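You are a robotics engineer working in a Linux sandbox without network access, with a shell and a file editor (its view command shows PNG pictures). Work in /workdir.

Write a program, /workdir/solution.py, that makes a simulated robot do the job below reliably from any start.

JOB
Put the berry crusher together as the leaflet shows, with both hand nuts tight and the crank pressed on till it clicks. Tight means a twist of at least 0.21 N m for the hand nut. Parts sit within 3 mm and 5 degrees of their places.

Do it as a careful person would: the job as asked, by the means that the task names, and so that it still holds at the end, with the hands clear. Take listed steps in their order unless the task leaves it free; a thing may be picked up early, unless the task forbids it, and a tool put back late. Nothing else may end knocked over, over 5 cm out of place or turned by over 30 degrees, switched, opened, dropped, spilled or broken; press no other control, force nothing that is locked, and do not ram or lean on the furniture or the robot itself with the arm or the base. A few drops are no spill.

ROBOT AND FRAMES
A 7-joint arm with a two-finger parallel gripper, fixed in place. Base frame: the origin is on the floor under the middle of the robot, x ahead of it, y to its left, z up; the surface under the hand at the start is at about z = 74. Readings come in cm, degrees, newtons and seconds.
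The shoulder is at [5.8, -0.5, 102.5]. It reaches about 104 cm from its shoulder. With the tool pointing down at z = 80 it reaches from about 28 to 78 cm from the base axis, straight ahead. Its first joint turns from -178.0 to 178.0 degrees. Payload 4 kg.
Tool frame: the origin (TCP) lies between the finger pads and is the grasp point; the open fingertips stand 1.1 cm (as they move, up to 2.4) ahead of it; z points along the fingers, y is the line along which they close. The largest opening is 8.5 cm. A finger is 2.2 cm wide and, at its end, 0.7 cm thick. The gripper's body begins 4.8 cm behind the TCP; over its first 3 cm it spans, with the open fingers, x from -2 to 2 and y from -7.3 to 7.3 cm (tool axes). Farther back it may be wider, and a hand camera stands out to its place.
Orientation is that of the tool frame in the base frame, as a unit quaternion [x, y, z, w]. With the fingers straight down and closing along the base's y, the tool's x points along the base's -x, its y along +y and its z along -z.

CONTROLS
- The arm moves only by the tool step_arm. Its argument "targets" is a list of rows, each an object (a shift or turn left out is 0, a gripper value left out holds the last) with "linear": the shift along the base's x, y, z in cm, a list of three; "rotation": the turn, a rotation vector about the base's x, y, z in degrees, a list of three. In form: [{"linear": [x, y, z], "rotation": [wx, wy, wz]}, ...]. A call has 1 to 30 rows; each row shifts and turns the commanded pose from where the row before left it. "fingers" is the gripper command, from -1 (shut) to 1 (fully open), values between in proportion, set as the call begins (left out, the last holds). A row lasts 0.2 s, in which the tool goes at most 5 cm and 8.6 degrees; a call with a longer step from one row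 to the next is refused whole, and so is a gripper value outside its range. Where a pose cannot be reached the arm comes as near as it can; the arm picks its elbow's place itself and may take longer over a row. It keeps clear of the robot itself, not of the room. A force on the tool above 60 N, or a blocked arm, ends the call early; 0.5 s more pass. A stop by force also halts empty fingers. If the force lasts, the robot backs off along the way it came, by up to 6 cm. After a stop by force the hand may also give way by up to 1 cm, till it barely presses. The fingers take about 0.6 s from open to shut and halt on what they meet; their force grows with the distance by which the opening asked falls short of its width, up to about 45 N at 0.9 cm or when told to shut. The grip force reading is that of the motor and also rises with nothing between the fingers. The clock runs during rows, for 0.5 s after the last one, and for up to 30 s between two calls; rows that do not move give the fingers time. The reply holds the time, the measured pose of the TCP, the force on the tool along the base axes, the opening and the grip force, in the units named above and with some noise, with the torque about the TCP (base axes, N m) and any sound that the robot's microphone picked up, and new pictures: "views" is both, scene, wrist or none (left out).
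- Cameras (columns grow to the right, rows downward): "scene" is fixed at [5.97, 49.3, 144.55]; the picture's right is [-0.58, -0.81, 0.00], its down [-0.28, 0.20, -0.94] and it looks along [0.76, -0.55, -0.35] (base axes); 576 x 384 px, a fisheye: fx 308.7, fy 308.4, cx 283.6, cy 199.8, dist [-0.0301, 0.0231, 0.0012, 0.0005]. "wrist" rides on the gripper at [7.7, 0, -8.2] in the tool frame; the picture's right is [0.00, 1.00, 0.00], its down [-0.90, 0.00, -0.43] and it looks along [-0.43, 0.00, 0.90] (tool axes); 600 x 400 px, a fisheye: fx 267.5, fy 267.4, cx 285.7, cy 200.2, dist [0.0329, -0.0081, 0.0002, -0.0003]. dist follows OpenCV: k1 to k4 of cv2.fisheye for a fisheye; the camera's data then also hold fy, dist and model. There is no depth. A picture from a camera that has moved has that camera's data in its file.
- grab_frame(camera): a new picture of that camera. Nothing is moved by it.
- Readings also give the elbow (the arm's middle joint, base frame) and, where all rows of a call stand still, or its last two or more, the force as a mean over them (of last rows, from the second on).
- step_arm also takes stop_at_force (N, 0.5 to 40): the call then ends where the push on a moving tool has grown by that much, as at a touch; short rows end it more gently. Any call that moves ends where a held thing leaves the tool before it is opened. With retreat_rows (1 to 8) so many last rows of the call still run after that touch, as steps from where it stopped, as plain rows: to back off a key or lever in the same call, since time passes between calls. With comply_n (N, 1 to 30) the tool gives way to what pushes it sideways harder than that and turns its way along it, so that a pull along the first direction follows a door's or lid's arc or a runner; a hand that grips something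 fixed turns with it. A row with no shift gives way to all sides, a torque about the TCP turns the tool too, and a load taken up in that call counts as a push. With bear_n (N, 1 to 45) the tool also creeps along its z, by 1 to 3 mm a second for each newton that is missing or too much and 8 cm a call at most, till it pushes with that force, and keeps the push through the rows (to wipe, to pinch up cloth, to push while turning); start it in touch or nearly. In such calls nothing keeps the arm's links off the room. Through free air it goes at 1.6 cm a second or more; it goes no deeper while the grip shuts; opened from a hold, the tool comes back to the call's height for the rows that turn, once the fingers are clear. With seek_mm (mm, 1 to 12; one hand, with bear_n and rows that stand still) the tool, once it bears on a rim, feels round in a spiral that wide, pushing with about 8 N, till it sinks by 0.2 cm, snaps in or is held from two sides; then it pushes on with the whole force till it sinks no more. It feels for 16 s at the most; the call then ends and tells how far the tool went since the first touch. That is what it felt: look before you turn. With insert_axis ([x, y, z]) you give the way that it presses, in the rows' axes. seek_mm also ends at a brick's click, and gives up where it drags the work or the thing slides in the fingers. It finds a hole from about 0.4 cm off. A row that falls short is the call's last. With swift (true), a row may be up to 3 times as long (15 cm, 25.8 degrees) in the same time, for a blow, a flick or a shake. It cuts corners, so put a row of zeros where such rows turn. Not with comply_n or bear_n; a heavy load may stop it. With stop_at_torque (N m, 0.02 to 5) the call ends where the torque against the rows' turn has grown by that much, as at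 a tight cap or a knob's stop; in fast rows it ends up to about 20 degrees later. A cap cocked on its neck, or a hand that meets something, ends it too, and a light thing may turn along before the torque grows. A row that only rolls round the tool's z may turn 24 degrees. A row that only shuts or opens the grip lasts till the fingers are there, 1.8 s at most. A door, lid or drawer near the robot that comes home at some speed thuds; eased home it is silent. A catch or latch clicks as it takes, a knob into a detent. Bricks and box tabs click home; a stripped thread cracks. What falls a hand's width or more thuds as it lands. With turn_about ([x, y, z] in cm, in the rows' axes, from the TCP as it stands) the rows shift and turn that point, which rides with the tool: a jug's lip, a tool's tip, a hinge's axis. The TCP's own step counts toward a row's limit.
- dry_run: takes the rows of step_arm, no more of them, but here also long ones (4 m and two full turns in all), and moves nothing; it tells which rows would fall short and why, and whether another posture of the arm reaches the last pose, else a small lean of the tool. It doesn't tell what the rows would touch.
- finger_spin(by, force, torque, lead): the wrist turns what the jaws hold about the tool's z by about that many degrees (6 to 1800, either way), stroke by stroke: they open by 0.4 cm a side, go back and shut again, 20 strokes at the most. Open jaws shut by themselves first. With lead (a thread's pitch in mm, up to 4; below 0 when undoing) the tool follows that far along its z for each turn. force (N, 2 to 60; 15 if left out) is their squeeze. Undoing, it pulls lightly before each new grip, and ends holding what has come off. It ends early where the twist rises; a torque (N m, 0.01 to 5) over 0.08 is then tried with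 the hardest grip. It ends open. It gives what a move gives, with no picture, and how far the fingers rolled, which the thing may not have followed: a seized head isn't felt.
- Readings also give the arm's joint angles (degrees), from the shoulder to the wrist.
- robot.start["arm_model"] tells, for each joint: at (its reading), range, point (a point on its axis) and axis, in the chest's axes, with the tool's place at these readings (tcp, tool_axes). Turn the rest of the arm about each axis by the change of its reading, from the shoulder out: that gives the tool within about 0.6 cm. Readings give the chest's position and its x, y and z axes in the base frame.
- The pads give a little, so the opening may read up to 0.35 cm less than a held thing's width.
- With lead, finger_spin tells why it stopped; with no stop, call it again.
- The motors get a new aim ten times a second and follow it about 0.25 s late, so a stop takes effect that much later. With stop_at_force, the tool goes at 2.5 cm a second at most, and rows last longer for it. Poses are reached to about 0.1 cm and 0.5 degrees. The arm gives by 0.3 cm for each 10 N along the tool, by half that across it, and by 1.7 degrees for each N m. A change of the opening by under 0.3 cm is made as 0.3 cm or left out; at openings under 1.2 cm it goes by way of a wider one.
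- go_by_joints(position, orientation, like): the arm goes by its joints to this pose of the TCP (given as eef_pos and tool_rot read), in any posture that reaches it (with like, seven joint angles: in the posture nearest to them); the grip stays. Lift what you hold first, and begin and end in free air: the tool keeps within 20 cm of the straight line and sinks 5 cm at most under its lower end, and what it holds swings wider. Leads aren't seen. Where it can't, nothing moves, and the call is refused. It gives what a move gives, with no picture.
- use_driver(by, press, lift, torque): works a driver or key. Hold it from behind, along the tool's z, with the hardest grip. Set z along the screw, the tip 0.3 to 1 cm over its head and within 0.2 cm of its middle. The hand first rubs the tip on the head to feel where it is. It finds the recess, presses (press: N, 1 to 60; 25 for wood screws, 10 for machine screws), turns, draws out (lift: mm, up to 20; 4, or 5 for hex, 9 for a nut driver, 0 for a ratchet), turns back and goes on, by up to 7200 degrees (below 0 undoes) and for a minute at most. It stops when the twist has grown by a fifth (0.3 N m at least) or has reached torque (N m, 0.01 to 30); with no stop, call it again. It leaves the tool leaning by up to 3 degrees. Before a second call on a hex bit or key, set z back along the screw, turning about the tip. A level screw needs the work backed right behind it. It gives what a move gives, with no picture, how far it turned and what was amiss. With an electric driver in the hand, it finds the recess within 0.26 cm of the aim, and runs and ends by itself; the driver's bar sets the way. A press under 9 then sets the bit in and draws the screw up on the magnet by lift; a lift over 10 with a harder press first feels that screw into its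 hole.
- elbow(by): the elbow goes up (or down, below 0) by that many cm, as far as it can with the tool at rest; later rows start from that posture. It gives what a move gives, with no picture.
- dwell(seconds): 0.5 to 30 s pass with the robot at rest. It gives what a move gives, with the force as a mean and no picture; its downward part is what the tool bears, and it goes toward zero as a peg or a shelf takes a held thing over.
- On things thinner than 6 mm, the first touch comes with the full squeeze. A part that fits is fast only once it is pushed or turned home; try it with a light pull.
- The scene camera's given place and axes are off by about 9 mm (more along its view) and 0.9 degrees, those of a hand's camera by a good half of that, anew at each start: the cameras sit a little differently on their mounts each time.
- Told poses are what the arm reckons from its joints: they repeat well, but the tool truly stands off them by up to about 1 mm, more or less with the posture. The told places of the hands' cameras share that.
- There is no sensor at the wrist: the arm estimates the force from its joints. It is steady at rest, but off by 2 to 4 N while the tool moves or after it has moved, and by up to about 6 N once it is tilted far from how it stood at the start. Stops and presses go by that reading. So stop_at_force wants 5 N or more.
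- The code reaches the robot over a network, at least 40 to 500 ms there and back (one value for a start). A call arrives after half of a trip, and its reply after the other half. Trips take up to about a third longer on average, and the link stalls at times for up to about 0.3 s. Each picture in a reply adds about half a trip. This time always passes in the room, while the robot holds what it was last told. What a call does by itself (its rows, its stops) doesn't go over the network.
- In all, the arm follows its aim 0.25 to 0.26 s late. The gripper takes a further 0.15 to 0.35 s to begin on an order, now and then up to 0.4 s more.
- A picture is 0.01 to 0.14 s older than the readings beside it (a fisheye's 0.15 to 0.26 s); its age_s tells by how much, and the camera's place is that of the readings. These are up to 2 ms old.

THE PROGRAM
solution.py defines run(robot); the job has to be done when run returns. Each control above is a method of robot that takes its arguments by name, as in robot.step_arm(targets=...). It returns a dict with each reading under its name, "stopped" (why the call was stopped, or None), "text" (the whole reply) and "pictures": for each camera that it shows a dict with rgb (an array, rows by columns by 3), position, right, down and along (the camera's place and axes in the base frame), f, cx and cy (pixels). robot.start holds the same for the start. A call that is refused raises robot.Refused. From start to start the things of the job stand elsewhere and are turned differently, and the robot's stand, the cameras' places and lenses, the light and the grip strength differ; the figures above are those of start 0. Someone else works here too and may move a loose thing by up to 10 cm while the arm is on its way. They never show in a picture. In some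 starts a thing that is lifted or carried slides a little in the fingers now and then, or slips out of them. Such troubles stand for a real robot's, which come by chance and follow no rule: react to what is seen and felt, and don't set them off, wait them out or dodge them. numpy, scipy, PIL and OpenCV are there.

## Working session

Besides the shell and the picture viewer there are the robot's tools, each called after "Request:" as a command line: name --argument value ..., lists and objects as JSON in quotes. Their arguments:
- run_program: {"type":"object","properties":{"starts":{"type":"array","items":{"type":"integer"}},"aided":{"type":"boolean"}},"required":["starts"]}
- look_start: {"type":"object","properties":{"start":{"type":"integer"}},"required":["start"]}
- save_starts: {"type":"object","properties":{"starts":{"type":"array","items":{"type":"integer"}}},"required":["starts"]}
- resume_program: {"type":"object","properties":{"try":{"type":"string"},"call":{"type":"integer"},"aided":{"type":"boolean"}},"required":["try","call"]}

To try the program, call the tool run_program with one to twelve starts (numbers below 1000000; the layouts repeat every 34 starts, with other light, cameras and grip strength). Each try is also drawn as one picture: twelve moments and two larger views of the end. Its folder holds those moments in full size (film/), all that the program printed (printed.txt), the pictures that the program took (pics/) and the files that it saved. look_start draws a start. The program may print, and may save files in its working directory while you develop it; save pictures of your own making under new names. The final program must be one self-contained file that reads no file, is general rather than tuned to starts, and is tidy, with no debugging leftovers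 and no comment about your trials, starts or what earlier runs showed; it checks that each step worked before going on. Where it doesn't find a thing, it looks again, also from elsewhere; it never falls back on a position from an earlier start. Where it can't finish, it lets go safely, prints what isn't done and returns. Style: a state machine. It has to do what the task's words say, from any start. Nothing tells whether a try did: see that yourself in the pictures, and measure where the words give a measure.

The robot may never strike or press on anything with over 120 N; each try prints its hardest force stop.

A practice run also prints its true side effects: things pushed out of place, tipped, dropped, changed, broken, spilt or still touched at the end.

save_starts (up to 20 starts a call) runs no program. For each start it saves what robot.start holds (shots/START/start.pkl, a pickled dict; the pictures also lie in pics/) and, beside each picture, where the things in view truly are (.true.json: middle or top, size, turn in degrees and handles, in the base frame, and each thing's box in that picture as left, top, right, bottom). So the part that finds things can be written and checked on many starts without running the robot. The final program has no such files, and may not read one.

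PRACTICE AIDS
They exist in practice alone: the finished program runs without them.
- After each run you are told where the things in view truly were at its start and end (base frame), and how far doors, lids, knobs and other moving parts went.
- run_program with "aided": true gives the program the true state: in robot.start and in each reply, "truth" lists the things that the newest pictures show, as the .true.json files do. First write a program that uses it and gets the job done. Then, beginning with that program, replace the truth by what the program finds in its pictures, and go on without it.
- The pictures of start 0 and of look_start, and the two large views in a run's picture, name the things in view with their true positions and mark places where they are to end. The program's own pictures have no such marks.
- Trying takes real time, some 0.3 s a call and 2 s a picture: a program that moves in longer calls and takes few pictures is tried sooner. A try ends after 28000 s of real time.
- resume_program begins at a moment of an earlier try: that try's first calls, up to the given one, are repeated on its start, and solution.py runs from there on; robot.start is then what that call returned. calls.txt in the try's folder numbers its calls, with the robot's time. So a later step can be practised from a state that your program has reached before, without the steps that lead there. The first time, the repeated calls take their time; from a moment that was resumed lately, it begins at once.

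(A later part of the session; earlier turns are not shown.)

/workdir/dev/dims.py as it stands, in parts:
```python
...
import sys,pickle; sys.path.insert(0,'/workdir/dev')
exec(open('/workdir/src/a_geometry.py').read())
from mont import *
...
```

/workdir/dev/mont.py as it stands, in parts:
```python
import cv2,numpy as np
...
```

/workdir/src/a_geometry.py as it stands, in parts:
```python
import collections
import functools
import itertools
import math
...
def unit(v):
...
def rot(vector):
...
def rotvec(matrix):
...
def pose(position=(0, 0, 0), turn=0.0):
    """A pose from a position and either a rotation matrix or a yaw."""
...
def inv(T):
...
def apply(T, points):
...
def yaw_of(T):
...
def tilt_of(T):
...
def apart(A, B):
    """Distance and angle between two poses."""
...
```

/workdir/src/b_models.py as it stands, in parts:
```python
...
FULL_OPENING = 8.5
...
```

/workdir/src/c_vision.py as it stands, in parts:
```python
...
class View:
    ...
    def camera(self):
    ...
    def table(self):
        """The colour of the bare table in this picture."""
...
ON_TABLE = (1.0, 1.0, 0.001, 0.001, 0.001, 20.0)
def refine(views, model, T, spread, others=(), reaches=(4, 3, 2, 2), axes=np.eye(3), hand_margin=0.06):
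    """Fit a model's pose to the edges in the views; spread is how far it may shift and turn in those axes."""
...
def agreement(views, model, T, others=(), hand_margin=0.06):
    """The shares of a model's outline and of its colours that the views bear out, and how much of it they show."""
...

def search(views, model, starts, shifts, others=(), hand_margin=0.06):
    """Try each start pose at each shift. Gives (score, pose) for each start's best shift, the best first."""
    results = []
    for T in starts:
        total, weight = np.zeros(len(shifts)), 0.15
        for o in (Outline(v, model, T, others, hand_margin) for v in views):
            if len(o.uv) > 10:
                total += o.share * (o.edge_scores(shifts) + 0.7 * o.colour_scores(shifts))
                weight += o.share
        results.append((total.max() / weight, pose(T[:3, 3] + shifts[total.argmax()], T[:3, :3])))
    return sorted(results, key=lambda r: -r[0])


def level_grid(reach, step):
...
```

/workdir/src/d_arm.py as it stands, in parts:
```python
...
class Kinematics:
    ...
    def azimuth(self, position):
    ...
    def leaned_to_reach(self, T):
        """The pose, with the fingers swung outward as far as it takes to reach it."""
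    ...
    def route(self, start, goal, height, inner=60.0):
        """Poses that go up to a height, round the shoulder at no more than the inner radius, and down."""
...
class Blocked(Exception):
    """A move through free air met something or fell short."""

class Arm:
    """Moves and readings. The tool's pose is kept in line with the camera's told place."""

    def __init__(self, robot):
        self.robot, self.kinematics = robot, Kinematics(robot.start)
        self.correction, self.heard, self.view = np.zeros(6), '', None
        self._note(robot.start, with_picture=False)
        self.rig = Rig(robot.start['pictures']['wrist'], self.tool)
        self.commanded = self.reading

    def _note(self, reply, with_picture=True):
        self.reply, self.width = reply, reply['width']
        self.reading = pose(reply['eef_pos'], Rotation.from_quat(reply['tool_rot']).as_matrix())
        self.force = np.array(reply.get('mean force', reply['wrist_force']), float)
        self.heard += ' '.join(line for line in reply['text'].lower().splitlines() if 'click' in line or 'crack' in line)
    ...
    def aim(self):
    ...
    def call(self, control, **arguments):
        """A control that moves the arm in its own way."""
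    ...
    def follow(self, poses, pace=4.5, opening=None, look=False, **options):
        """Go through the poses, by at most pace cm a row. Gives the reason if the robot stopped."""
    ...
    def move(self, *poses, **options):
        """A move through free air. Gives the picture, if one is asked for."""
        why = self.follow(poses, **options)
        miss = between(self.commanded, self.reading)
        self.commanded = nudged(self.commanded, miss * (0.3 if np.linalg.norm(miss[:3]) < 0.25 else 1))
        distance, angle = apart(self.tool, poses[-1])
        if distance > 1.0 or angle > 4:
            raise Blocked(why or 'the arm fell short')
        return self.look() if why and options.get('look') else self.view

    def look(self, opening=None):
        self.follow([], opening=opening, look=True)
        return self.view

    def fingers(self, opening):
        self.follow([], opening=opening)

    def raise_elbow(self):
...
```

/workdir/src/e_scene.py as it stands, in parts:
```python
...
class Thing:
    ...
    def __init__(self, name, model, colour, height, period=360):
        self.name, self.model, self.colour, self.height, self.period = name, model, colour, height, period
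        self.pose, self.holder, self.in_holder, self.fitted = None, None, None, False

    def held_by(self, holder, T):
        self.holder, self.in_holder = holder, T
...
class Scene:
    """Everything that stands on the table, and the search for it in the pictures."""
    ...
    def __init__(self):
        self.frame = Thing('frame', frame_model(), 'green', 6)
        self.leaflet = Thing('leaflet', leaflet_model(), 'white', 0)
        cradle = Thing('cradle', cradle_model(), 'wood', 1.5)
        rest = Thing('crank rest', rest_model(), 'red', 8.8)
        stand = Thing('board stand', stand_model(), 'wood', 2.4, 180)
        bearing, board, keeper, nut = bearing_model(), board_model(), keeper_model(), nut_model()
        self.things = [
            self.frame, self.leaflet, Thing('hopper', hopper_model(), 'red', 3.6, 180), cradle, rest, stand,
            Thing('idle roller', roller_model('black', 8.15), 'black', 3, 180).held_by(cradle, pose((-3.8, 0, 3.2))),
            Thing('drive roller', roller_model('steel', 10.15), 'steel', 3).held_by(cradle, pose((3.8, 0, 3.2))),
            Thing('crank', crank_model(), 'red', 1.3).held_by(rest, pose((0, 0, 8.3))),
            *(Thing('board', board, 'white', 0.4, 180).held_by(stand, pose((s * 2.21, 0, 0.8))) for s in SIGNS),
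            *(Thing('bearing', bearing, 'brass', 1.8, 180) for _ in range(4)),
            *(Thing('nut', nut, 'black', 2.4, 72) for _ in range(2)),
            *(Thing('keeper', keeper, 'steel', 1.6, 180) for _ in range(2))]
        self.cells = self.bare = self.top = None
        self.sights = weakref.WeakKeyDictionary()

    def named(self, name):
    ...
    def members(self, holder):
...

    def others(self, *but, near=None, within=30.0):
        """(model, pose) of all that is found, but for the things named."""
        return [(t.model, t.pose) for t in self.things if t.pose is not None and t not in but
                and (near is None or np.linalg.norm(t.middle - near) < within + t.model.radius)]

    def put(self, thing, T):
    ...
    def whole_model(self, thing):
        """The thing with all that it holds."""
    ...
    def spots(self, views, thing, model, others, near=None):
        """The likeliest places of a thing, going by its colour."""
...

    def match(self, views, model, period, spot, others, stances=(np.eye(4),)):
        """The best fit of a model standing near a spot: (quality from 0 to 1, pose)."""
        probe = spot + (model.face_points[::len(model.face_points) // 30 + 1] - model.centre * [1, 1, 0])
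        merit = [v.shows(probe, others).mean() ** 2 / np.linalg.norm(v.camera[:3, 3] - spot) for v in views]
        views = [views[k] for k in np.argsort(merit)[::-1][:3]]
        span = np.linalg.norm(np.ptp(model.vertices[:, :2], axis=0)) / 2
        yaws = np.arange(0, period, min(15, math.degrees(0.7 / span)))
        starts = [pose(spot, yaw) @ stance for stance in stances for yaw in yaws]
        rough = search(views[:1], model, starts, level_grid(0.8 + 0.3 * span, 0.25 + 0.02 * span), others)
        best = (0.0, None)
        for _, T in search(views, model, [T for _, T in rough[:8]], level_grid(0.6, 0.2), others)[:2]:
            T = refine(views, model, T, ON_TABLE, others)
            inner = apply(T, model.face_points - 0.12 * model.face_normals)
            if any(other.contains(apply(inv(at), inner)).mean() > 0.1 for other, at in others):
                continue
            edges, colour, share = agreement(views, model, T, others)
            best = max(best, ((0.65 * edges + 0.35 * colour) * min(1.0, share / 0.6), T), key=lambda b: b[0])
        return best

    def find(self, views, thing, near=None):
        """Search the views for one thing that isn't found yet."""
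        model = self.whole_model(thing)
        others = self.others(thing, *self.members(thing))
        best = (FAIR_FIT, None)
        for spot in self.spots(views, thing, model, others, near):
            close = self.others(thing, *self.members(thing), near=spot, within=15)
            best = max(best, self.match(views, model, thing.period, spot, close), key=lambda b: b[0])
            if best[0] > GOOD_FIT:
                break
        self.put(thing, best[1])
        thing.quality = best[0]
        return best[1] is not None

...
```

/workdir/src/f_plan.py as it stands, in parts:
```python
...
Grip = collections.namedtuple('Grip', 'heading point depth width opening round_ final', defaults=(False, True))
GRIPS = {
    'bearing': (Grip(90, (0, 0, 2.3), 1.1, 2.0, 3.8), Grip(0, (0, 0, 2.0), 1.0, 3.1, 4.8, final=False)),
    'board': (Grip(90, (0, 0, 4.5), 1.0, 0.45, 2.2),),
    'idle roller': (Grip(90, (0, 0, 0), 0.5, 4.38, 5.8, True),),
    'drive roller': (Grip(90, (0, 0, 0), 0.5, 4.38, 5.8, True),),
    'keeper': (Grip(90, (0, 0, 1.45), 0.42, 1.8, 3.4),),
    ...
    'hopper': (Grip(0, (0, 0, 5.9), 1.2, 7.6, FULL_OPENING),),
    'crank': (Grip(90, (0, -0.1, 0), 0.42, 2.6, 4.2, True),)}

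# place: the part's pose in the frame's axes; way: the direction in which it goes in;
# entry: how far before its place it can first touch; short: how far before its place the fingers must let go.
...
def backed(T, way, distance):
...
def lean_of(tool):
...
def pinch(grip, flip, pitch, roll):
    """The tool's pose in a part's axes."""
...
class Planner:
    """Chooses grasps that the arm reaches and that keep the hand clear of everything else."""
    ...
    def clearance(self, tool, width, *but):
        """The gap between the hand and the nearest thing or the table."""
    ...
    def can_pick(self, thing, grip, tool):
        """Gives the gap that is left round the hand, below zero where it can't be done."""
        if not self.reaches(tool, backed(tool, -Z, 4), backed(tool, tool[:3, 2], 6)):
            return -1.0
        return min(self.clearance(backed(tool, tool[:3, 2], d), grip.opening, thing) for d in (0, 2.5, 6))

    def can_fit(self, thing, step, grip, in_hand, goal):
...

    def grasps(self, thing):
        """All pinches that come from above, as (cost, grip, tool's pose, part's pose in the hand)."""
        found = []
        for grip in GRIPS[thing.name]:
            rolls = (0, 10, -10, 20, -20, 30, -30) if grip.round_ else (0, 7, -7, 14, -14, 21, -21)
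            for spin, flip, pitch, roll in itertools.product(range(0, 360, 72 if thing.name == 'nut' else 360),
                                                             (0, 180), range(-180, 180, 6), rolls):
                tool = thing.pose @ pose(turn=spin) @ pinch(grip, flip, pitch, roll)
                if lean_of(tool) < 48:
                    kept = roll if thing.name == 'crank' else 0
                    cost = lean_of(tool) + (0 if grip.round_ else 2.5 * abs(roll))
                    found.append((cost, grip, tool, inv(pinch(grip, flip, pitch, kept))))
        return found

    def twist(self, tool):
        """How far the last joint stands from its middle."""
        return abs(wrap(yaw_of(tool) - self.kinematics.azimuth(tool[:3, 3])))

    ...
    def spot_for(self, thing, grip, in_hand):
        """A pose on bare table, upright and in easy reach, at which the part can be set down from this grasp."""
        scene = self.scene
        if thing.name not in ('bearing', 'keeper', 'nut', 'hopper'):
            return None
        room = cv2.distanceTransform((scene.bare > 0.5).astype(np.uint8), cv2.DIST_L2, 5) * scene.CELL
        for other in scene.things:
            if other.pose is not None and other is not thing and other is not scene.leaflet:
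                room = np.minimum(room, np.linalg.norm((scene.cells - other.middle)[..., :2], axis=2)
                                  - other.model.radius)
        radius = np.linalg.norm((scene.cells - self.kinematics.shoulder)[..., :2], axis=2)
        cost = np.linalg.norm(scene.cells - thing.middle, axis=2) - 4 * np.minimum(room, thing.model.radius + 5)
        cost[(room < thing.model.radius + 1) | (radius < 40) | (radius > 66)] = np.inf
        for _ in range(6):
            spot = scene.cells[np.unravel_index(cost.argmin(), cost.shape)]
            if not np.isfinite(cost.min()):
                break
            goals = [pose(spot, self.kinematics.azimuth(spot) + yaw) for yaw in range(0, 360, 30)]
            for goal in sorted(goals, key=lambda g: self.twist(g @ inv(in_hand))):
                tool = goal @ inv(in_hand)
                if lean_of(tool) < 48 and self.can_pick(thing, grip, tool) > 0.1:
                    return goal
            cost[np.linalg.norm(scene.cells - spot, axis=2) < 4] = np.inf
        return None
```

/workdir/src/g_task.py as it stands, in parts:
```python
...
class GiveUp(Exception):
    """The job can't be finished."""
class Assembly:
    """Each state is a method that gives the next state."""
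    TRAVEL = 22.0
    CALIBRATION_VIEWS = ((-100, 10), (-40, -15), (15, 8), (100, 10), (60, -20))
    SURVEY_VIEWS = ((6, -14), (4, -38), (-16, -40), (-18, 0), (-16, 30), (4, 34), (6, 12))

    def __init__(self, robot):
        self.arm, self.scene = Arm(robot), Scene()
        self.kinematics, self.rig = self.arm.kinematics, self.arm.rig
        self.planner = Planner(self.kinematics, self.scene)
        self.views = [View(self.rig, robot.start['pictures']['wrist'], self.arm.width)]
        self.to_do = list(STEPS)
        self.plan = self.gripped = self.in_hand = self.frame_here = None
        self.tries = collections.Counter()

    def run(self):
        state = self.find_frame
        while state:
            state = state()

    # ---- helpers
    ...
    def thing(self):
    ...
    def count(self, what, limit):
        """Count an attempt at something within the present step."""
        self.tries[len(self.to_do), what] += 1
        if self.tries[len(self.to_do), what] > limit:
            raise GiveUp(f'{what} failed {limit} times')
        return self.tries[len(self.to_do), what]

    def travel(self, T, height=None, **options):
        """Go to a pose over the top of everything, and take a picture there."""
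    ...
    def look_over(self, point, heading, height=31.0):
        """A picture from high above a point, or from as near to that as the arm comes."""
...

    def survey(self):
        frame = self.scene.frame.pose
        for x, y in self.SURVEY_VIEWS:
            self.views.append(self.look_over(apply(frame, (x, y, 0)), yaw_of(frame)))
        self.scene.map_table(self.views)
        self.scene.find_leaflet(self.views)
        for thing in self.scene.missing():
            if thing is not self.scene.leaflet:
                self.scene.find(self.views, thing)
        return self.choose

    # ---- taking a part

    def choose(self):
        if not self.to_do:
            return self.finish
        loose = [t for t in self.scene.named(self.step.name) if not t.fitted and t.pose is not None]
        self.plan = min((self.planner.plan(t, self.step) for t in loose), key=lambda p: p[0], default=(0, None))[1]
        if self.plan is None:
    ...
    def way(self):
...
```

View /tmp/a.png

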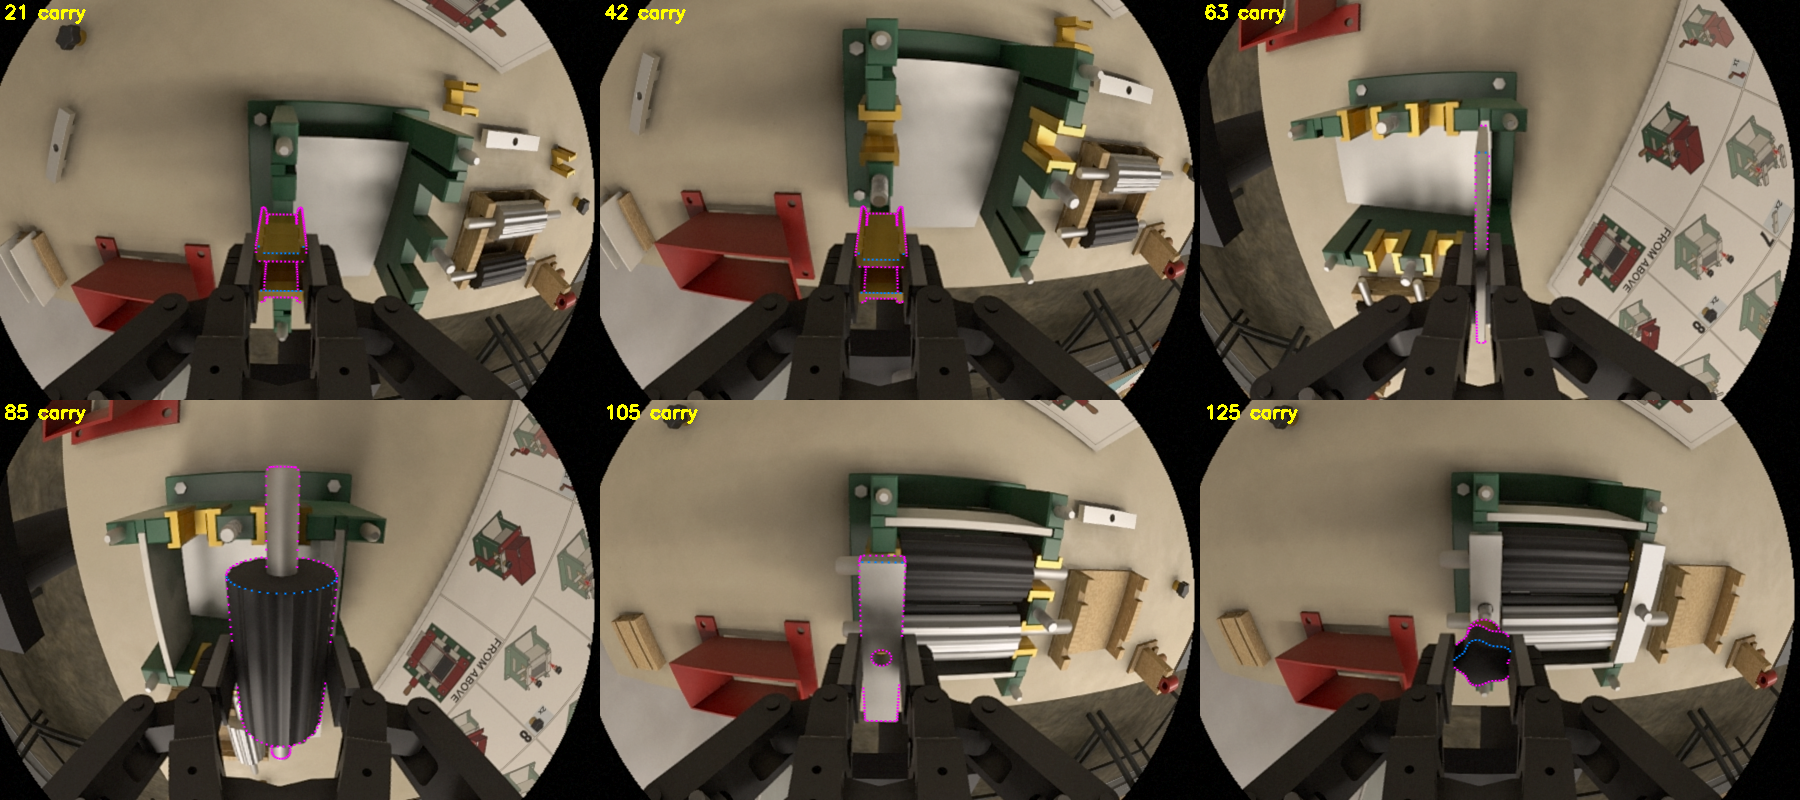

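```bash
cd /workdir
python3 - <<'E'
def sub(p,a,b,n=1):
    s=open(p).read(); assert s.count(a)>=1,(p,a); open(p,'w').write(s.replace(a,b) if n==0 else s.replace(a,b,n))
sub('src/a_geometry.py','import collections\n','import collections\nimport contextlib\n')
# vision
sub('src/c_vision.py','''def search(views, model, starts''','''def quality(views, model, T, others=()):
    """How well the views bear out a model at a pose, from 0 to 1."""
    edges, colour, share = agreement(views, model, T, others)
    return (0.65 * edges + 0.35 * colour) * min(1.0, share / 0.6)


def search(views, model, starts''')
# arm
sub('src/d_arm.py','''class Arm:
    """Moves''','''class Dropped(Exception):
    """The part has left the fingers."""


class Arm:
    """Moves''')
sub('src/d_arm.py',"self.correction, self.heard, self.view = np.zeros(6), '', None","self.correction, self.heard, self.view, self.held_width = np.zeros(6), '', None, None")
sub('src/d_arm.py','''            if why:
                self.commanded = self.reading
                return why
        self.commanded = goal
        return None
''','''            if why:
                goal = self.reading
                break
        self.commanded = goal
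        if self.held_width and self.width < 0.5 * self.held_width:
            self.held_width = None
            raise Dropped
        return why
''')
sub('src/d_arm.py','''        distance, angle = apart(self.tool, poses[-1])
        if distance > 1.0 or angle > 4:
            raise Blocked(why or 'the arm fell short')
        return self.look() if why and options.get('look') else self.view
''','''        distance, angle = apart(self.tool, poses[-1])
        if why:
            self.look()
        if distance > 1.0 or angle > 4:
            raise Blocked(why or 'the arm fell short')
        return self.view

    def feel_in(self, way):
        """Bear on a rim and feel round for the hole."""
        self.call('step_arm', targets=[{}] * 3, bear_n=12, seek_mm=5, insert_axis=way.tolist())
''')
sub('src/d_arm.py','''    def fingers(self, opening):
        self.follow([], opening=opening)
''','''    def open(self, opening):
        self.held_width = None
        self.follow([], opening=opening)
''')
# scene
sub('src/e_scene.py','''        self.pose, self.holder, self.in_holder, self.fitted = None, None, None, False
''','''        self.pose, self.holder, self.in_holder, self.fitted = None, None, None, False
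        self.last_seen = None
''')
sub('src/e_scene.py','''            edges, colour, share = agreement(views, model, T, others)
            best = max(best, ((0.65 * edges + 0.35 * colour) * min(1.0, share / 0.6), T), key=lambda b: b[0])
''','''            best = max(best, (quality(views, model, T, others), T), key=lambda b: b[0])
''')
s=open('src/e_scene.py').read()
i=s.index('    def find(self, views')
s=s[:i]+'''    def find(self, views, thing, near=None, fallen=False):
        """Search the views for one thing; a part that has fallen may lie on any side."""
        model = self.whole_model(thing)
        others = self.others(thing, *self.members(thing))
        stances = stances_of(model) if fallen else [np.eye(4)]
        best = (FAIR_FIT, None)
        for spot in self.spots(views, thing, model, others, near):
            close = self.others(thing, *self.members(thing), near=spot, within=15)
            for stance in stances:
                best = max(best, self.match(views, model, 360 if tilt_of(stance) > 1 else thing.period, spot, close,
                                            stance), key=lambda b: b[0])
            if best[0] > GOOD_FIT:
                break
        self.put(thing, best[1])
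        return best[1] is not None

    def confirm(self, views, thing):
        """Fit a thing anew near its known pose. Gives False if the views don't show it there."""
        others = self.others(thing, near=thing.middle, within=10)
        T = refine(views, thing.model, thing.pose, ON_TABLE, others, reaches=(3, 2, 2))
        fit = quality(views, thing.model, T, others)
        if fit < GOOD_FIT:
            wider = search(views, thing.model, [thing.pose], level_grid(0.6, 0.1), others)[0][1]
            wider = refine(views, thing.model, wider, ON_TABLE, others)
            fit, T = max((fit, T), (quality(views, thing.model, wider, others) - 0.08, wider), key=lambda b: b[0])
        if fit > FAIR_FIT:
            thing.pose = T
        return fit > FAIR_FIT

    def seems_gone(self, view, thing):
        """Whether a view shows a thing's place well, and the thing isn't there."""
        others = self.others(thing, near=thing.middle, within=10)
        edges, colour, share = agreement([view], thing.model, thing.pose, others)
        return share > 0.8 and edges < 0.3 and colour < 0.3

    def forget(self, thing):
        thing.last_seen = thing.middle
        self.put(thing, None)


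FAIR_FIT, GOOD_FIT = 0.5, 0.72


def stances_of(model):
    """The poses in which a model can lie on a table, with its middle over the origin."""
    hull, found = ConvexHull(model.vertices), []
    weight = model.face_points.mean(axis=0)
    for *normal, offset in np.unique(hull.equations.round(3) + 0.0, axis=0):
        R = Rotation.align_vectors([-Z], [normal])[0].as_matrix()
        points = (model.vertices - weight) @ R.T
        floor = points[points[:, 2] < points[:, 2].min() + 0.03]
        margin = -ConvexHull(floor[:, :2], qhull_options='QJ').equations[:, 2].max()
        shape = np.r_[points[:, 2].min(), points[:, 2].max(), points[:, 2].mean()]
        if margin > -0.07 * shape[0] and not any(np.allclose(shape, s, atol=0.03) for s, _ in found):
            found.append((shape, pose(-R @ model.centre * [1, 1, 0] - Z * (model.vertices @ R[2]).min(), R)))
    return [T for _, T in found]
'''
s=s.replace("def match(self, views, model, period, spot, others, stances=(np.eye(4),)):","def match(self, views, model, period, spot, others, stance):")
s=s.replace("starts = [pose(spot, yaw) @ stance for stance in stances for yaw in yaws]","starts = [pose(spot, yaw) @ stance for yaw in yaws]")
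open('src/e_scene.py','w').write(s)
E
python3 - <<'E'
exec(open('/workdir/dev/lib.py').read())
sc=Scene()
for n in ('bearing','keeper','nut','board','idle roller','drive roller','crank','hopper'):
    m=sc.named(n)[0].model
    print(n,[(round(tilt_of(T)),(T[2,:3]).round(2).tolist(),round(apply(T,m.vertices)[:,2].max(),2)) for T in stances_of(m)])
E
```

```text
bearing [(90, [1.0, 0.0, 0.0], np.float64(2.0)), (90, [0.0, 1.0, 0.0], np.float64(3.16)), (0, [0.0, 0.0, 1.0], np.float64(3.42)), (180, [-0.0, 0.0, -1.0], np.float64(3.42))]
keeper [(90, [1.0, 0.0, 0.0], np.float64(1.8)), (67, [0.92, 0.0, 0.4], np.float64(2.02)), (0, [0.0, 0.0, 1.0], np.float64(1.9)), (180, [-0.0, 0.0, -1.0], np.float64(1.9))]
nut [(90, [1.0, 0.0, 0.0], np.float64(2.56)), (76, [0.97, 0.0, 0.24], np.float64(2.78)), (0, [0.0, 0.0, 1.0], np.float64(2.6)), (180, [-0.0, 0.0, -1.0], np.float64(2.6)), (75, [-0.77, 0.59, 0.25], np.float64(2.8)), (90, [-0.81, -0.59, -0.0], np.float64(2.56))]
board [(90, [1.0, 0.0, 0.0], np.float64(0.45)), (0, [0.0, 0.0, 1.0], np.float64(5.55)), (180, [-0.0, 0.0, -1.0], np.float64(5.55))]
idle roller [(82, [0.99, 0.0, 0.13], np.float64(4.34)), (8, [-0.13, 0.0, 0.99], np.float64(4.34))]
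drive roller [(82, [0.99, 0.0, 0.13], np.float64(4.34)), (38, [0.61, 0.0, 0.79], np.float64(4.34))]
crank [(87, [1.0, 0.0, 0.05], np.float64(2.6)), (122, [0.07, 0.85, -0.53], np.float64(4.8)), (4, [-0.0, -0.06, 1.0], np.float64(7.83)), (68, [-0.0, -0.93, 0.37], np.float64(4.92))]
hopper [(86, [1.0, 0.0, 0.07], np.float64(16.95)), (112, [0.0, 0.93, -0.37], np.float64(12.12)), (0, [0.0, 0.0, 1.0], np.float64(7.2)), (180, [-0.0, 0.0, -1.0], np.float64(7.2)), (112, [-0.0, -0.93, -0.37], np.float64(12.12)), (86, [-1.0, 0.0, 0.07], np.float64(16.95))]
```

```bash
cd /workdir && python3 - <<'E'
s=open('src/e_scene.py').read()
i=s.index('def stances_of')
s=s[:i]+'''def lying(model, up):
    """The pose of a model that lies on the table with that direction of its own pointing up."""
    R = Rotation.align_vectors([Z], [up])[0].as_matrix()
    return pose(-R @ model.centre * [1, 1, 0] - Z * (model.vertices @ R[2]).min(), R)
'''
s=s.replace("stances = stances_of(model) if fallen else [np.eye(4)]","stances = [lying(model, up) for up in SIDES.get(thing.name, [Z])] if fallen else [np.eye(4)]")
s=s.replace("FAIR_FIT, GOOD_FIT = 0.5, 0.72\n","""FAIR_FIT, GOOD_FIT = 0.5, 0.72
SIDES = {'bearing': (Z, -Z, X, Y), 'keeper': (Z, -Z, X), 'nut': (Z, -Z, (0.97, 0, 0.24)), 'board': (X,),
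         'crank': ((1, 0, 0.05), (-1, 0, 0.05), (0, -0.93, 0.37)), 'hopper': (Z, -Z)}
""")
open('src/e_scene.py','w').write(s)

s=open('src/f_plan.py').read()
a=s.index('    def grasps(self'); b=s.index('    def twist(self')
s=s[:a]+'''    def grasps(self, thing):
        """All pinches that come from above, as (cost, grip, tool's pose, part's pose in the hand)."""
        found = []
        for grip in GRIPS[thing.name]:
            rolls = (0, 10, -10, 20, -20, 30, -30) if grip.round_ else (0, 7, -7, 14, -14)
            for spin, flip, pitch, roll in itertools.product(range(0, 360, 72 if thing.name == 'nut' else 360),
                                                             (0, 180), range(-180, 180, 6), rolls):
                tool = thing.pose @ pose(turn=spin) @ pinch(grip, flip, pitch, roll)
                if lean_of(tool) < 56:
                    askew = 0 if grip.round_ else abs(roll)
                    awkward = askew or not -27 < pitch < 15
                    cost = lean_of(tool) + 3 * askew + 0.5 * max(0, pitch)
                    found.append((cost, grip._replace(final=False) if awkward and thing.name in STANDING else grip,
                                  tool, inv(pinch(grip, flip, pitch, roll if thing.name == 'crank' else 0))))
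        return found

'''+s[b:]
s=s.replace("""        if thing.name not in ('bearing', 'keeper', 'nut', 'hopper'):
""","""        if thing.name not in STANDING:
""")
s=s.replace("""    'crank': (Grip(90, (0, -0.1, 0), 0.42, 2.6, 4.2, True),)}
""","""    'crank': (Grip(90, (0, -0.1, 0), 0.42, 2.6, 4.2, True),)}
STANDING = ('bearing', 'keeper', 'nut', 'hopper')
""")
s=s.replace("""        return min(self.clearance(backed(tool, tool[:3, 2], d), grip.opening, thing) for d in (0, 2.5, 6))
""","""        near = backed(tool, tool[:3, 2], 6)
        way_in = (tool, backed(tool, tool[:3, 2], 2.5), near, backed(near, -Z, 7))
        return min(self.clearance(T, grip.opening, thing) for T in way_in)
""")
s=s.replace("if lean_of(tool) < 48 and self.can_pick","if lean_of(tool) < 56 and self.can_pick")
open('src/f_plan.py','w').write(s)

s=open('src/g_task.py').read()
a=s.index('    # ---- taking a part')
head=s[:a]
head=head.replace('''        self.plan = self.gripped = self.in_hand = self.frame_here = None
        self.tries = collections.Counter()

    def run(self):
        state = self.find_frame
        while state:
            state = state()
''','''        self.plan = self.lost = self.trouble = None
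        self.gripped = self.first_fit = self.in_hand = self.frame_here = None
        self.tries = collections.Counter()

    def run(self):
        state = self.find_frame
        while state:
            try:
                state = state()
            except Dropped:
                state = self.dropped
            except (Blocked, self.arm.robot.Refused):
                state = self.back_off
            except GiveUp as why:
                state = self.finish if self.trouble or not self.arm.held_width else self.set_aside
                self.trouble = self.trouble or str(why)
''')
head=head.replace('''            raise GiveUp(f'{what} failed {limit} times')''','''            raise GiveUp(f'{what} did not work in {limit} tries')''')
head=head.replace('''    def survey(self):
        frame = self.scene.frame.pose
        for x, y in self.SURVEY_VIEWS:
            self.views.append(self.look_over(apply(frame, (x, y, 0)), yaw_of(frame)))
''','''    def sweep(self, turn=0):
        """Pictures of the whole table."""
        frame = self.scene.frame.pose
        return [self.look_over(apply(frame, (x, y, 0)), yaw_of(frame) + turn) for x, y in self.SURVEY_VIEWS]

    def survey(self):
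        self.views += self.sweep()
''')
tail='''    def look_for(self):
        """Search for a lost thing round where it was last seen, then all over the table."""
        thing, scene = self.lost, self.scene
        attempt = self.count(f'finding the {thing.name}', 7)
        near = thing.last_seen if attempt % 3 else None
        turn = 50 * (attempt // 2) * (-1) ** (attempt // 2) % 150 - 50
        if near is None:
            views = self.sweep(turn)
        else:
            views = [self.look_over(near, self.kinematics.azimuth(near) + turn + side, self.TRAVEL + 3)
                     for side in (-60, 60)]
        holder = thing.holder
        if holder and scene.find(views, holder, near) and scene.confirm(views, thing):
            return self.choose
        if scene.find(views, thing, near, fallen=thing in scene.parts):
            thing.holder = None
            return self.choose
        return self.look_for

    # ---- taking a part

    def choose(self):
        if self.trouble or not self.to_do:
            return self.finish
        self.count(f'fitting the {self.step.name}', 12)
        loose = [t for t in self.scene.named(self.step.name) if not t.fitted]
        plans = [self.planner.plan(t, self.step) for t in loose if t.pose is not None]
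        self.plan = min(plans, key=lambda p: p[0], default=(0, None))[1]
        if self.plan:
            return self.inspect
        self.count(f'finding a grasp of the {self.step.name}', 3)
        return self.lose(min(loose, key=lambda t: t.pose is not None))

    def lose(self, thing):
        self.scene.forget(thing)
        self.lost = thing
        return self.look_for

    def inspect(self):
        """Look at the part from above and from near, since it or a neighbour may have been moved."""
        arm, scene, thing, views = self.arm, self.scene, self.thing, []
        for from_above in (True, False):
            pick, before = self.plan.pick, thing.pose
            near = backed(pick, pick[:3, 2], 6)
            if from_above:
                above = pose([*near[:2, 3], max(near[2, 3], self.table_z + self.TRAVEL)], near[:3, :3])
                view = self.travel(self.kinematics.leaned_to_reach(above), opening=self.plan.grip.opening)
                moved = [t for t in scene.loose() if t is not thing and scene.seems_gone(view, t)
                         and np.linalg.norm(t.middle - thing.middle) < t.model.radius + 18]
                for other in moved:
                    scene.find_again([view], other)
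                if moved and self.planner.can_pick(thing, self.plan.grip, pick) < 0.1:
                    return self.choose
            else:
                view = arm.move(near, look=True)
            if not scene.confirm([view], thing):
                return self.lose(thing)
            self.plan = self.plan._replace(pick=thing.pose @ inv(before) @ pick)
        return self.grasp

    def grasp(self):
        arm, plan, thing = self.arm, self.plan, self.thing
        arm.move(backed(plan.pick, plan.pick[:3, 2], 3.5), pace=1.0)
        arm.follow([plan.pick], pace=0.5, stop_at_force=10)
        if apart(arm.tool, plan.pick)[0] > 0.3:
            return self.withdraw
        view = arm.look(opening=0)
        if not -0.45 < arm.width - plan.grip.width < (0.25 if plan.final else 0.7):
            return self.withdraw
        T = view.tool @ plan.in_hand
        T[2, 3] = thing.pose[2, 3]
        others = self.scene.others(thing)
        T = refine([view], thing.model, T, (0.15, 0.15, 0.005, 0.15, 0.15, 0.3), others)
        self.in_hand = self.gripped = inv(view.tool) @ T
        self.first_fit = self.fit_in_hand(view, self.gripped, others)
        arm.held_width, thing.holder = arm.width, None
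        arm.move(backed(arm.aim, -Z, 3.5), pace=1.0)
        return self.carry

    def withdraw(self):
        """The grasp went wrong: leave the part and look for it anew."""
        self.arm.open(self.plan.grip.opening)
        self.arm.move(backed(self.arm.tool, self.arm.tool[:3, 2], 6), pace=1.3)
        return self.lose(self.thing)

    def fit_in_hand(self, view, guess, others=()):
        """The part's pose in the tool frame; between the pads it can slide and turn only in their plane."""
        spread = (0.3, 0.02, 0.3, 0.2, 5, 0.2)
        return inv(view.tool) @ refine([view], self.thing.model, view.tool @ guess, spread, others,
                                       axes=view.tool[:3, :3])

    def measure_hold(self, view):
        """Follow a slide of the part since it was grasped. Gives whether there was one."""
        model, tool = self.thing.model, view.tool
        fit = self.fit_in_hand(view, self.first_fit)
        merit = quality([view], model, tool @ fit)
        if merit < GOOD_FIT or apart(fit, self.first_fit)[0] > 0.15:
            starts = [tool @ pose(turn=rot(Y * angle)) @ self.first_fit for angle in range(-45, 46, 3)]
            shifts = level_grid(2.0, 0.1)[:, [0, 2, 1]] @ tool[:3, :3].T
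            for _, T in search([view], model, starts, shifts)[:4]:
                other = self.fit_in_hand(view, inv(tool) @ T)
                merit, fit = max((merit, fit), (quality([view], model, tool @ other) - 0.03, other), key=lambda b: b[0])
        change = fit @ inv(self.first_fit)
        middle = apply(self.gripped, model.centre)
        across = np.cross(apply(change, middle) - middle, unit(middle - self.rig.camera[:3, 3]))
        slid = merit > FAIR_FIT and (np.linalg.norm(across) > 0.06 or np.linalg.norm(rotvec(change)) > 1.5)
        self.in_hand = change @ self.gripped if slid else self.gripped
        return slid

    def dropped(self):
        self.thing.pose = self.arm.tool @ self.in_hand
        self.arm.open(FULL_OPENING / 2)
        return self.finish if self.trouble else self.lose(self.thing)

    def back_off(self):
        """A move went wrong: rise, and take up the step anew."""
        self.count('moving freely', 4)
        self.arm.follow([backed(self.arm.tool, -Z, 4)], pace=1.0, stop_at_force=25)
        if self.arm.held_width:
            return self.carry
        return self.find_frame if self.scene.cells is None else self.choose

    # ---- fitting it

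    @property
    def way(self):
        return self.scene.frame.pose[:3, :3] @ self.step.way if self.plan.final else -Z

    def tool_at(self, distance):
        """The tool's pose at which the part is that far before its place."""
        goal = self.frame_here @ inv(self.scene.frame.pose) @ self.plan.goal
        return backed(goal @ inv(self.in_hand), self.way, distance)

    def left_to_go(self):
        return (self.tool_at(0) - self.arm.tool)[:3, 3] @ self.way

    @property
    def hover(self):
        return self.step.entry + 1.5 if self.plan.final else 2.5

    def carry(self):
        self.frame_here = self.scene.frame.pose
        self.travel(self.tool_at(self.hover))
        return self.align

    def align(self):
        """Measure the part in the hand and the frame under it, and bring the part to the mouth of its place."""
        frame, view, before = self.scene.frame, self.arm.view, self.in_hand
        slid = self.measure_hold(view)
        if not self.plan.final:
            self.arm.move(self.tool_at(1.2), pace=0.6)
            return self.set_down
        if slid and not self.planner.can_fit(self.thing, self.step, self.plan.grip, self.in_hand, self.plan.goal) \\
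                and self.thing.name in STANDING:
            return self.set_aside
        if (apart(before, self.in_hand) > (0.5, 4)).any() and self.count('holding the part still', 8):
            self.arm.move(self.tool_at(self.hover), pace=0.6, look=True)
            return self.align
        others = [(t.model, t.pose) for t in self.scene.things if t.fitted]
        self.frame_here = refine([view], frame.model, frame.pose, (0.1, 0.1, 0.03, 0.001, 0.001, 0.2),
                                 others + [(self.thing.model, view.tool @ self.in_hand)])
        self.arm.move(self.tool_at(self.step.entry + 0.5), pace=0.5)
        return self.insert

    def insert(self):
        """Push the part in: a nut as far as its thread, the crank as far as its catch."""
        arm, step = self.arm, self.step
        goal, enough, force = {'nut': (0.3, 0.95, 6), 'crank': (0.5, 1.2, 16)}.get(
            step.name, (step.short or -0.2, step.short + 0.2, 16))
        for attempt, pace in enumerate((0.15 if step.name in ('nut', 'crank') else 0.3, 0.12, 0.15)):
            if attempt == 2:
                arm.feel_in(self.way)
            arm.follow([backed(arm.aim, self.way, goal - self.left_to_go()) if attempt == 2 else self.tool_at(goal)],
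                       pace=pace, stop_at_force=force)
            if self.left_to_go() < enough:
                return {'nut': self.tighten, 'crank': self.press}.get(step.name, self.release)
        return self.unjam

    def unjam(self):
        """Draw the part back to measure anew; every other time, grasp it anew too."""
        attempt = self.count(f'getting the {self.step.name} in', 6)
        self.arm.move(backed(self.arm.tool, self.way, self.hover - self.left_to_go()), pace=0.6, look=True)
        return self.align if attempt % 2 else self.set_aside

    def set_aside(self):
        """Carry the part to a free spot, or back to where it was taken from."""
        spot = self.planner.spot_for(self.thing, self.plan.grip, self.in_hand)
        self.plan = self.plan._replace(goal=self.thing.pose if spot is None else spot, final=False)
        return self.carry

    def set_down(self):
        self.arm.follow([self.tool_at(-0.3)], pace=0.2, stop_at_force=7)
        return self.release

    def tighten(self):
        """Spin the nut down its stud until the twist has risen."""
        arm = self.arm
        attempt = self.count('tightening the nut', 8)
        arm.held_width = None
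        reply = arm.call('finger_spin', by=720, force=15, torque=self.NUT_TORQUE, lead=1.25)
        if 'torque asked' in (reply['stopped'] or ''):
            return self.release
        stud = (self.frame_here @ self.step.place)[:2, 3]
        arm.move(pose([*stud, max(arm.tool[2, 3], self.tool_at(0)[2, 3])], arm.aim[:3, :3]), pace=0.2)
        return self.tighten

    def press(self):
        """Press the crank on until it clicks."""
        arm = self.arm
        arm.heard = ''
        for force in (25, 40):
            arm.follow([backed(arm.aim, self.way, -0.9 - self.left_to_go())], pace=0.12, stop_at_force=force)
            if 'click' in arm.heard:
                return self.release
        return self.unjam

    def release(self):
        arm = self.arm
        self.thing.pose = self.plan.goal
        arm.open(min(FULL_OPENING, max(arm.width, self.plan.grip.width + Planner.RELEASE)))
        arm.move(backed(arm.tool, arm.tool[:3, 2], 5), pace=1.3, look=True)
        return self.verify if self.plan.final else self.choose

    def verify(self):
        """See that the part sits in its place; if it stands proud or is gone, it is taken again."""
        thing, view = self.thing, self.arm.view
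        others = self.scene.others(thing, near=thing.middle, within=5)
        starts = [self.plan.goal @ pose(turn=turn) for turn in range(0, 72 if thing.name == 'nut' else 1, 8)]
        shifts = -np.arange(-0.2, self.step.entry + 0.5, 0.05)[:, None] * self.way
        T = search([view], thing.model, starts, shifts, others)[0][1]
        T = refine([view], thing.model, T, (0.05, 0.05, 0.05, 2, 2, 2), others)
        proud, merit = (self.plan.goal - T)[:3, 3] @ self.way, quality([view], thing.model, T, others)
        self.seen = (T, proud, merit)
        if merit < 0.4:
            return self.lose(thing)
        if proud > 0.3:
            thing.pose = T
            return self.choose
        thing.fitted = True
        self.to_do.pop(0)
        return self.choose

    def finish(self):
        with contextlib.suppress(Blocked, Dropped, self.arm.robot.Refused):
            self.arm.open(max(self.arm.width, min(FULL_OPENING, self.arm.width + 1)))
            clear = self.arm.tool
            clear[2, 3] = max(clear[2, 3], self.table_z + 32)
            self.arm.move(*self.kinematics.route(self.arm.aim, self.kinematics.leaned_to_reach(clear), 0))
        if self.to_do:
            print(f'Stopped: {self.trouble}. Not fitted:', ', '.join(step.name for step in self.to_do))
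        else:
            print('The berry crusher is put together.')


def run(robot):
    Assembly(robot).run()
'''
head=head.replace("    TRAVEL = 22.0\n","    TRAVEL, NUT_TORQUE = 22.0, 0.35\n")
open('src/g_task.py','w').write(head+tail)

s=open('src/e_scene.py').read()
s=s.replace('''    def others(self, *but''','''    def loose(self):
        """What stands on the table by itself, and could be moved by someone."""
        return [t for t in self.things[2:] if t.pose is not None and t.holder is None and not t.fitted]

    def others(self, *but''')
s=s.replace('''        self.cells = self.bare = self.top = None
''','''        self.parts = [t for t in self.things if t not in (self.frame, self.leaflet, cradle, rest, stand)]
        self.cells = self.bare = self.top = None
''')
s=s.replace('''    def forget(self, thing):
        thing.last_seen = thing.middle
        self.put(thing, None)
''','''    def find_again(self, views, thing):
        """Follow a thing to where it has been moved, if the views show that."""
        known = thing.pose
        if not self.find(views, thing, thing.middle):
            self.put(thing, known)

    def forget(self, thing):
        if thing.pose is not None:
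            thing.last_seen = thing.middle
        self.put(thing, None)
''')
open('src/e_scene.py','w').write(s)
E
grep -n "holder" src/*.py | head -30
```

```text
src/e_scene.py:4:    """A part or holder: its model, the colour and height that give it away, and its pose once found."""
src/e_scene.py:8:        self.pose, self.holder, self.in_holder, self.fitted = None, None, None, False
src/e_scene.py:11:    def held_by(self, holder, T):
src/e_scene.py:12:        self.holder, self.in_holder = holder, T
src/e_scene.py:47:    def members(self, holder):
src/e_scene.py:48:        return [t for t in self.things if t.holder is holder]
src/e_scene.py:51:        return [t for t in self.things if t.pose is None and t.holder is None]
src/e_scene.py:55:        return [t for t in self.things[2:] if t.pose is not None and t.holder is None and not t.fitted]
src/e_scene.py:65:            member.pose = None if T is None else T @ member.in_holder
src/e_scene.py:69:        members = [(m.model, m.in_holder) for m in self.members(thing)]
src/g_task.py:148:        holder = thing.holder
src/g_task.py:149:        if holder and scene.find(views, holder, near) and scene.confirm(views, thing):
src/g_task.py:152:            thing.holder = None
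src/g_task.py:212:        arm.held_width, thing.holder = arm.width, None
```

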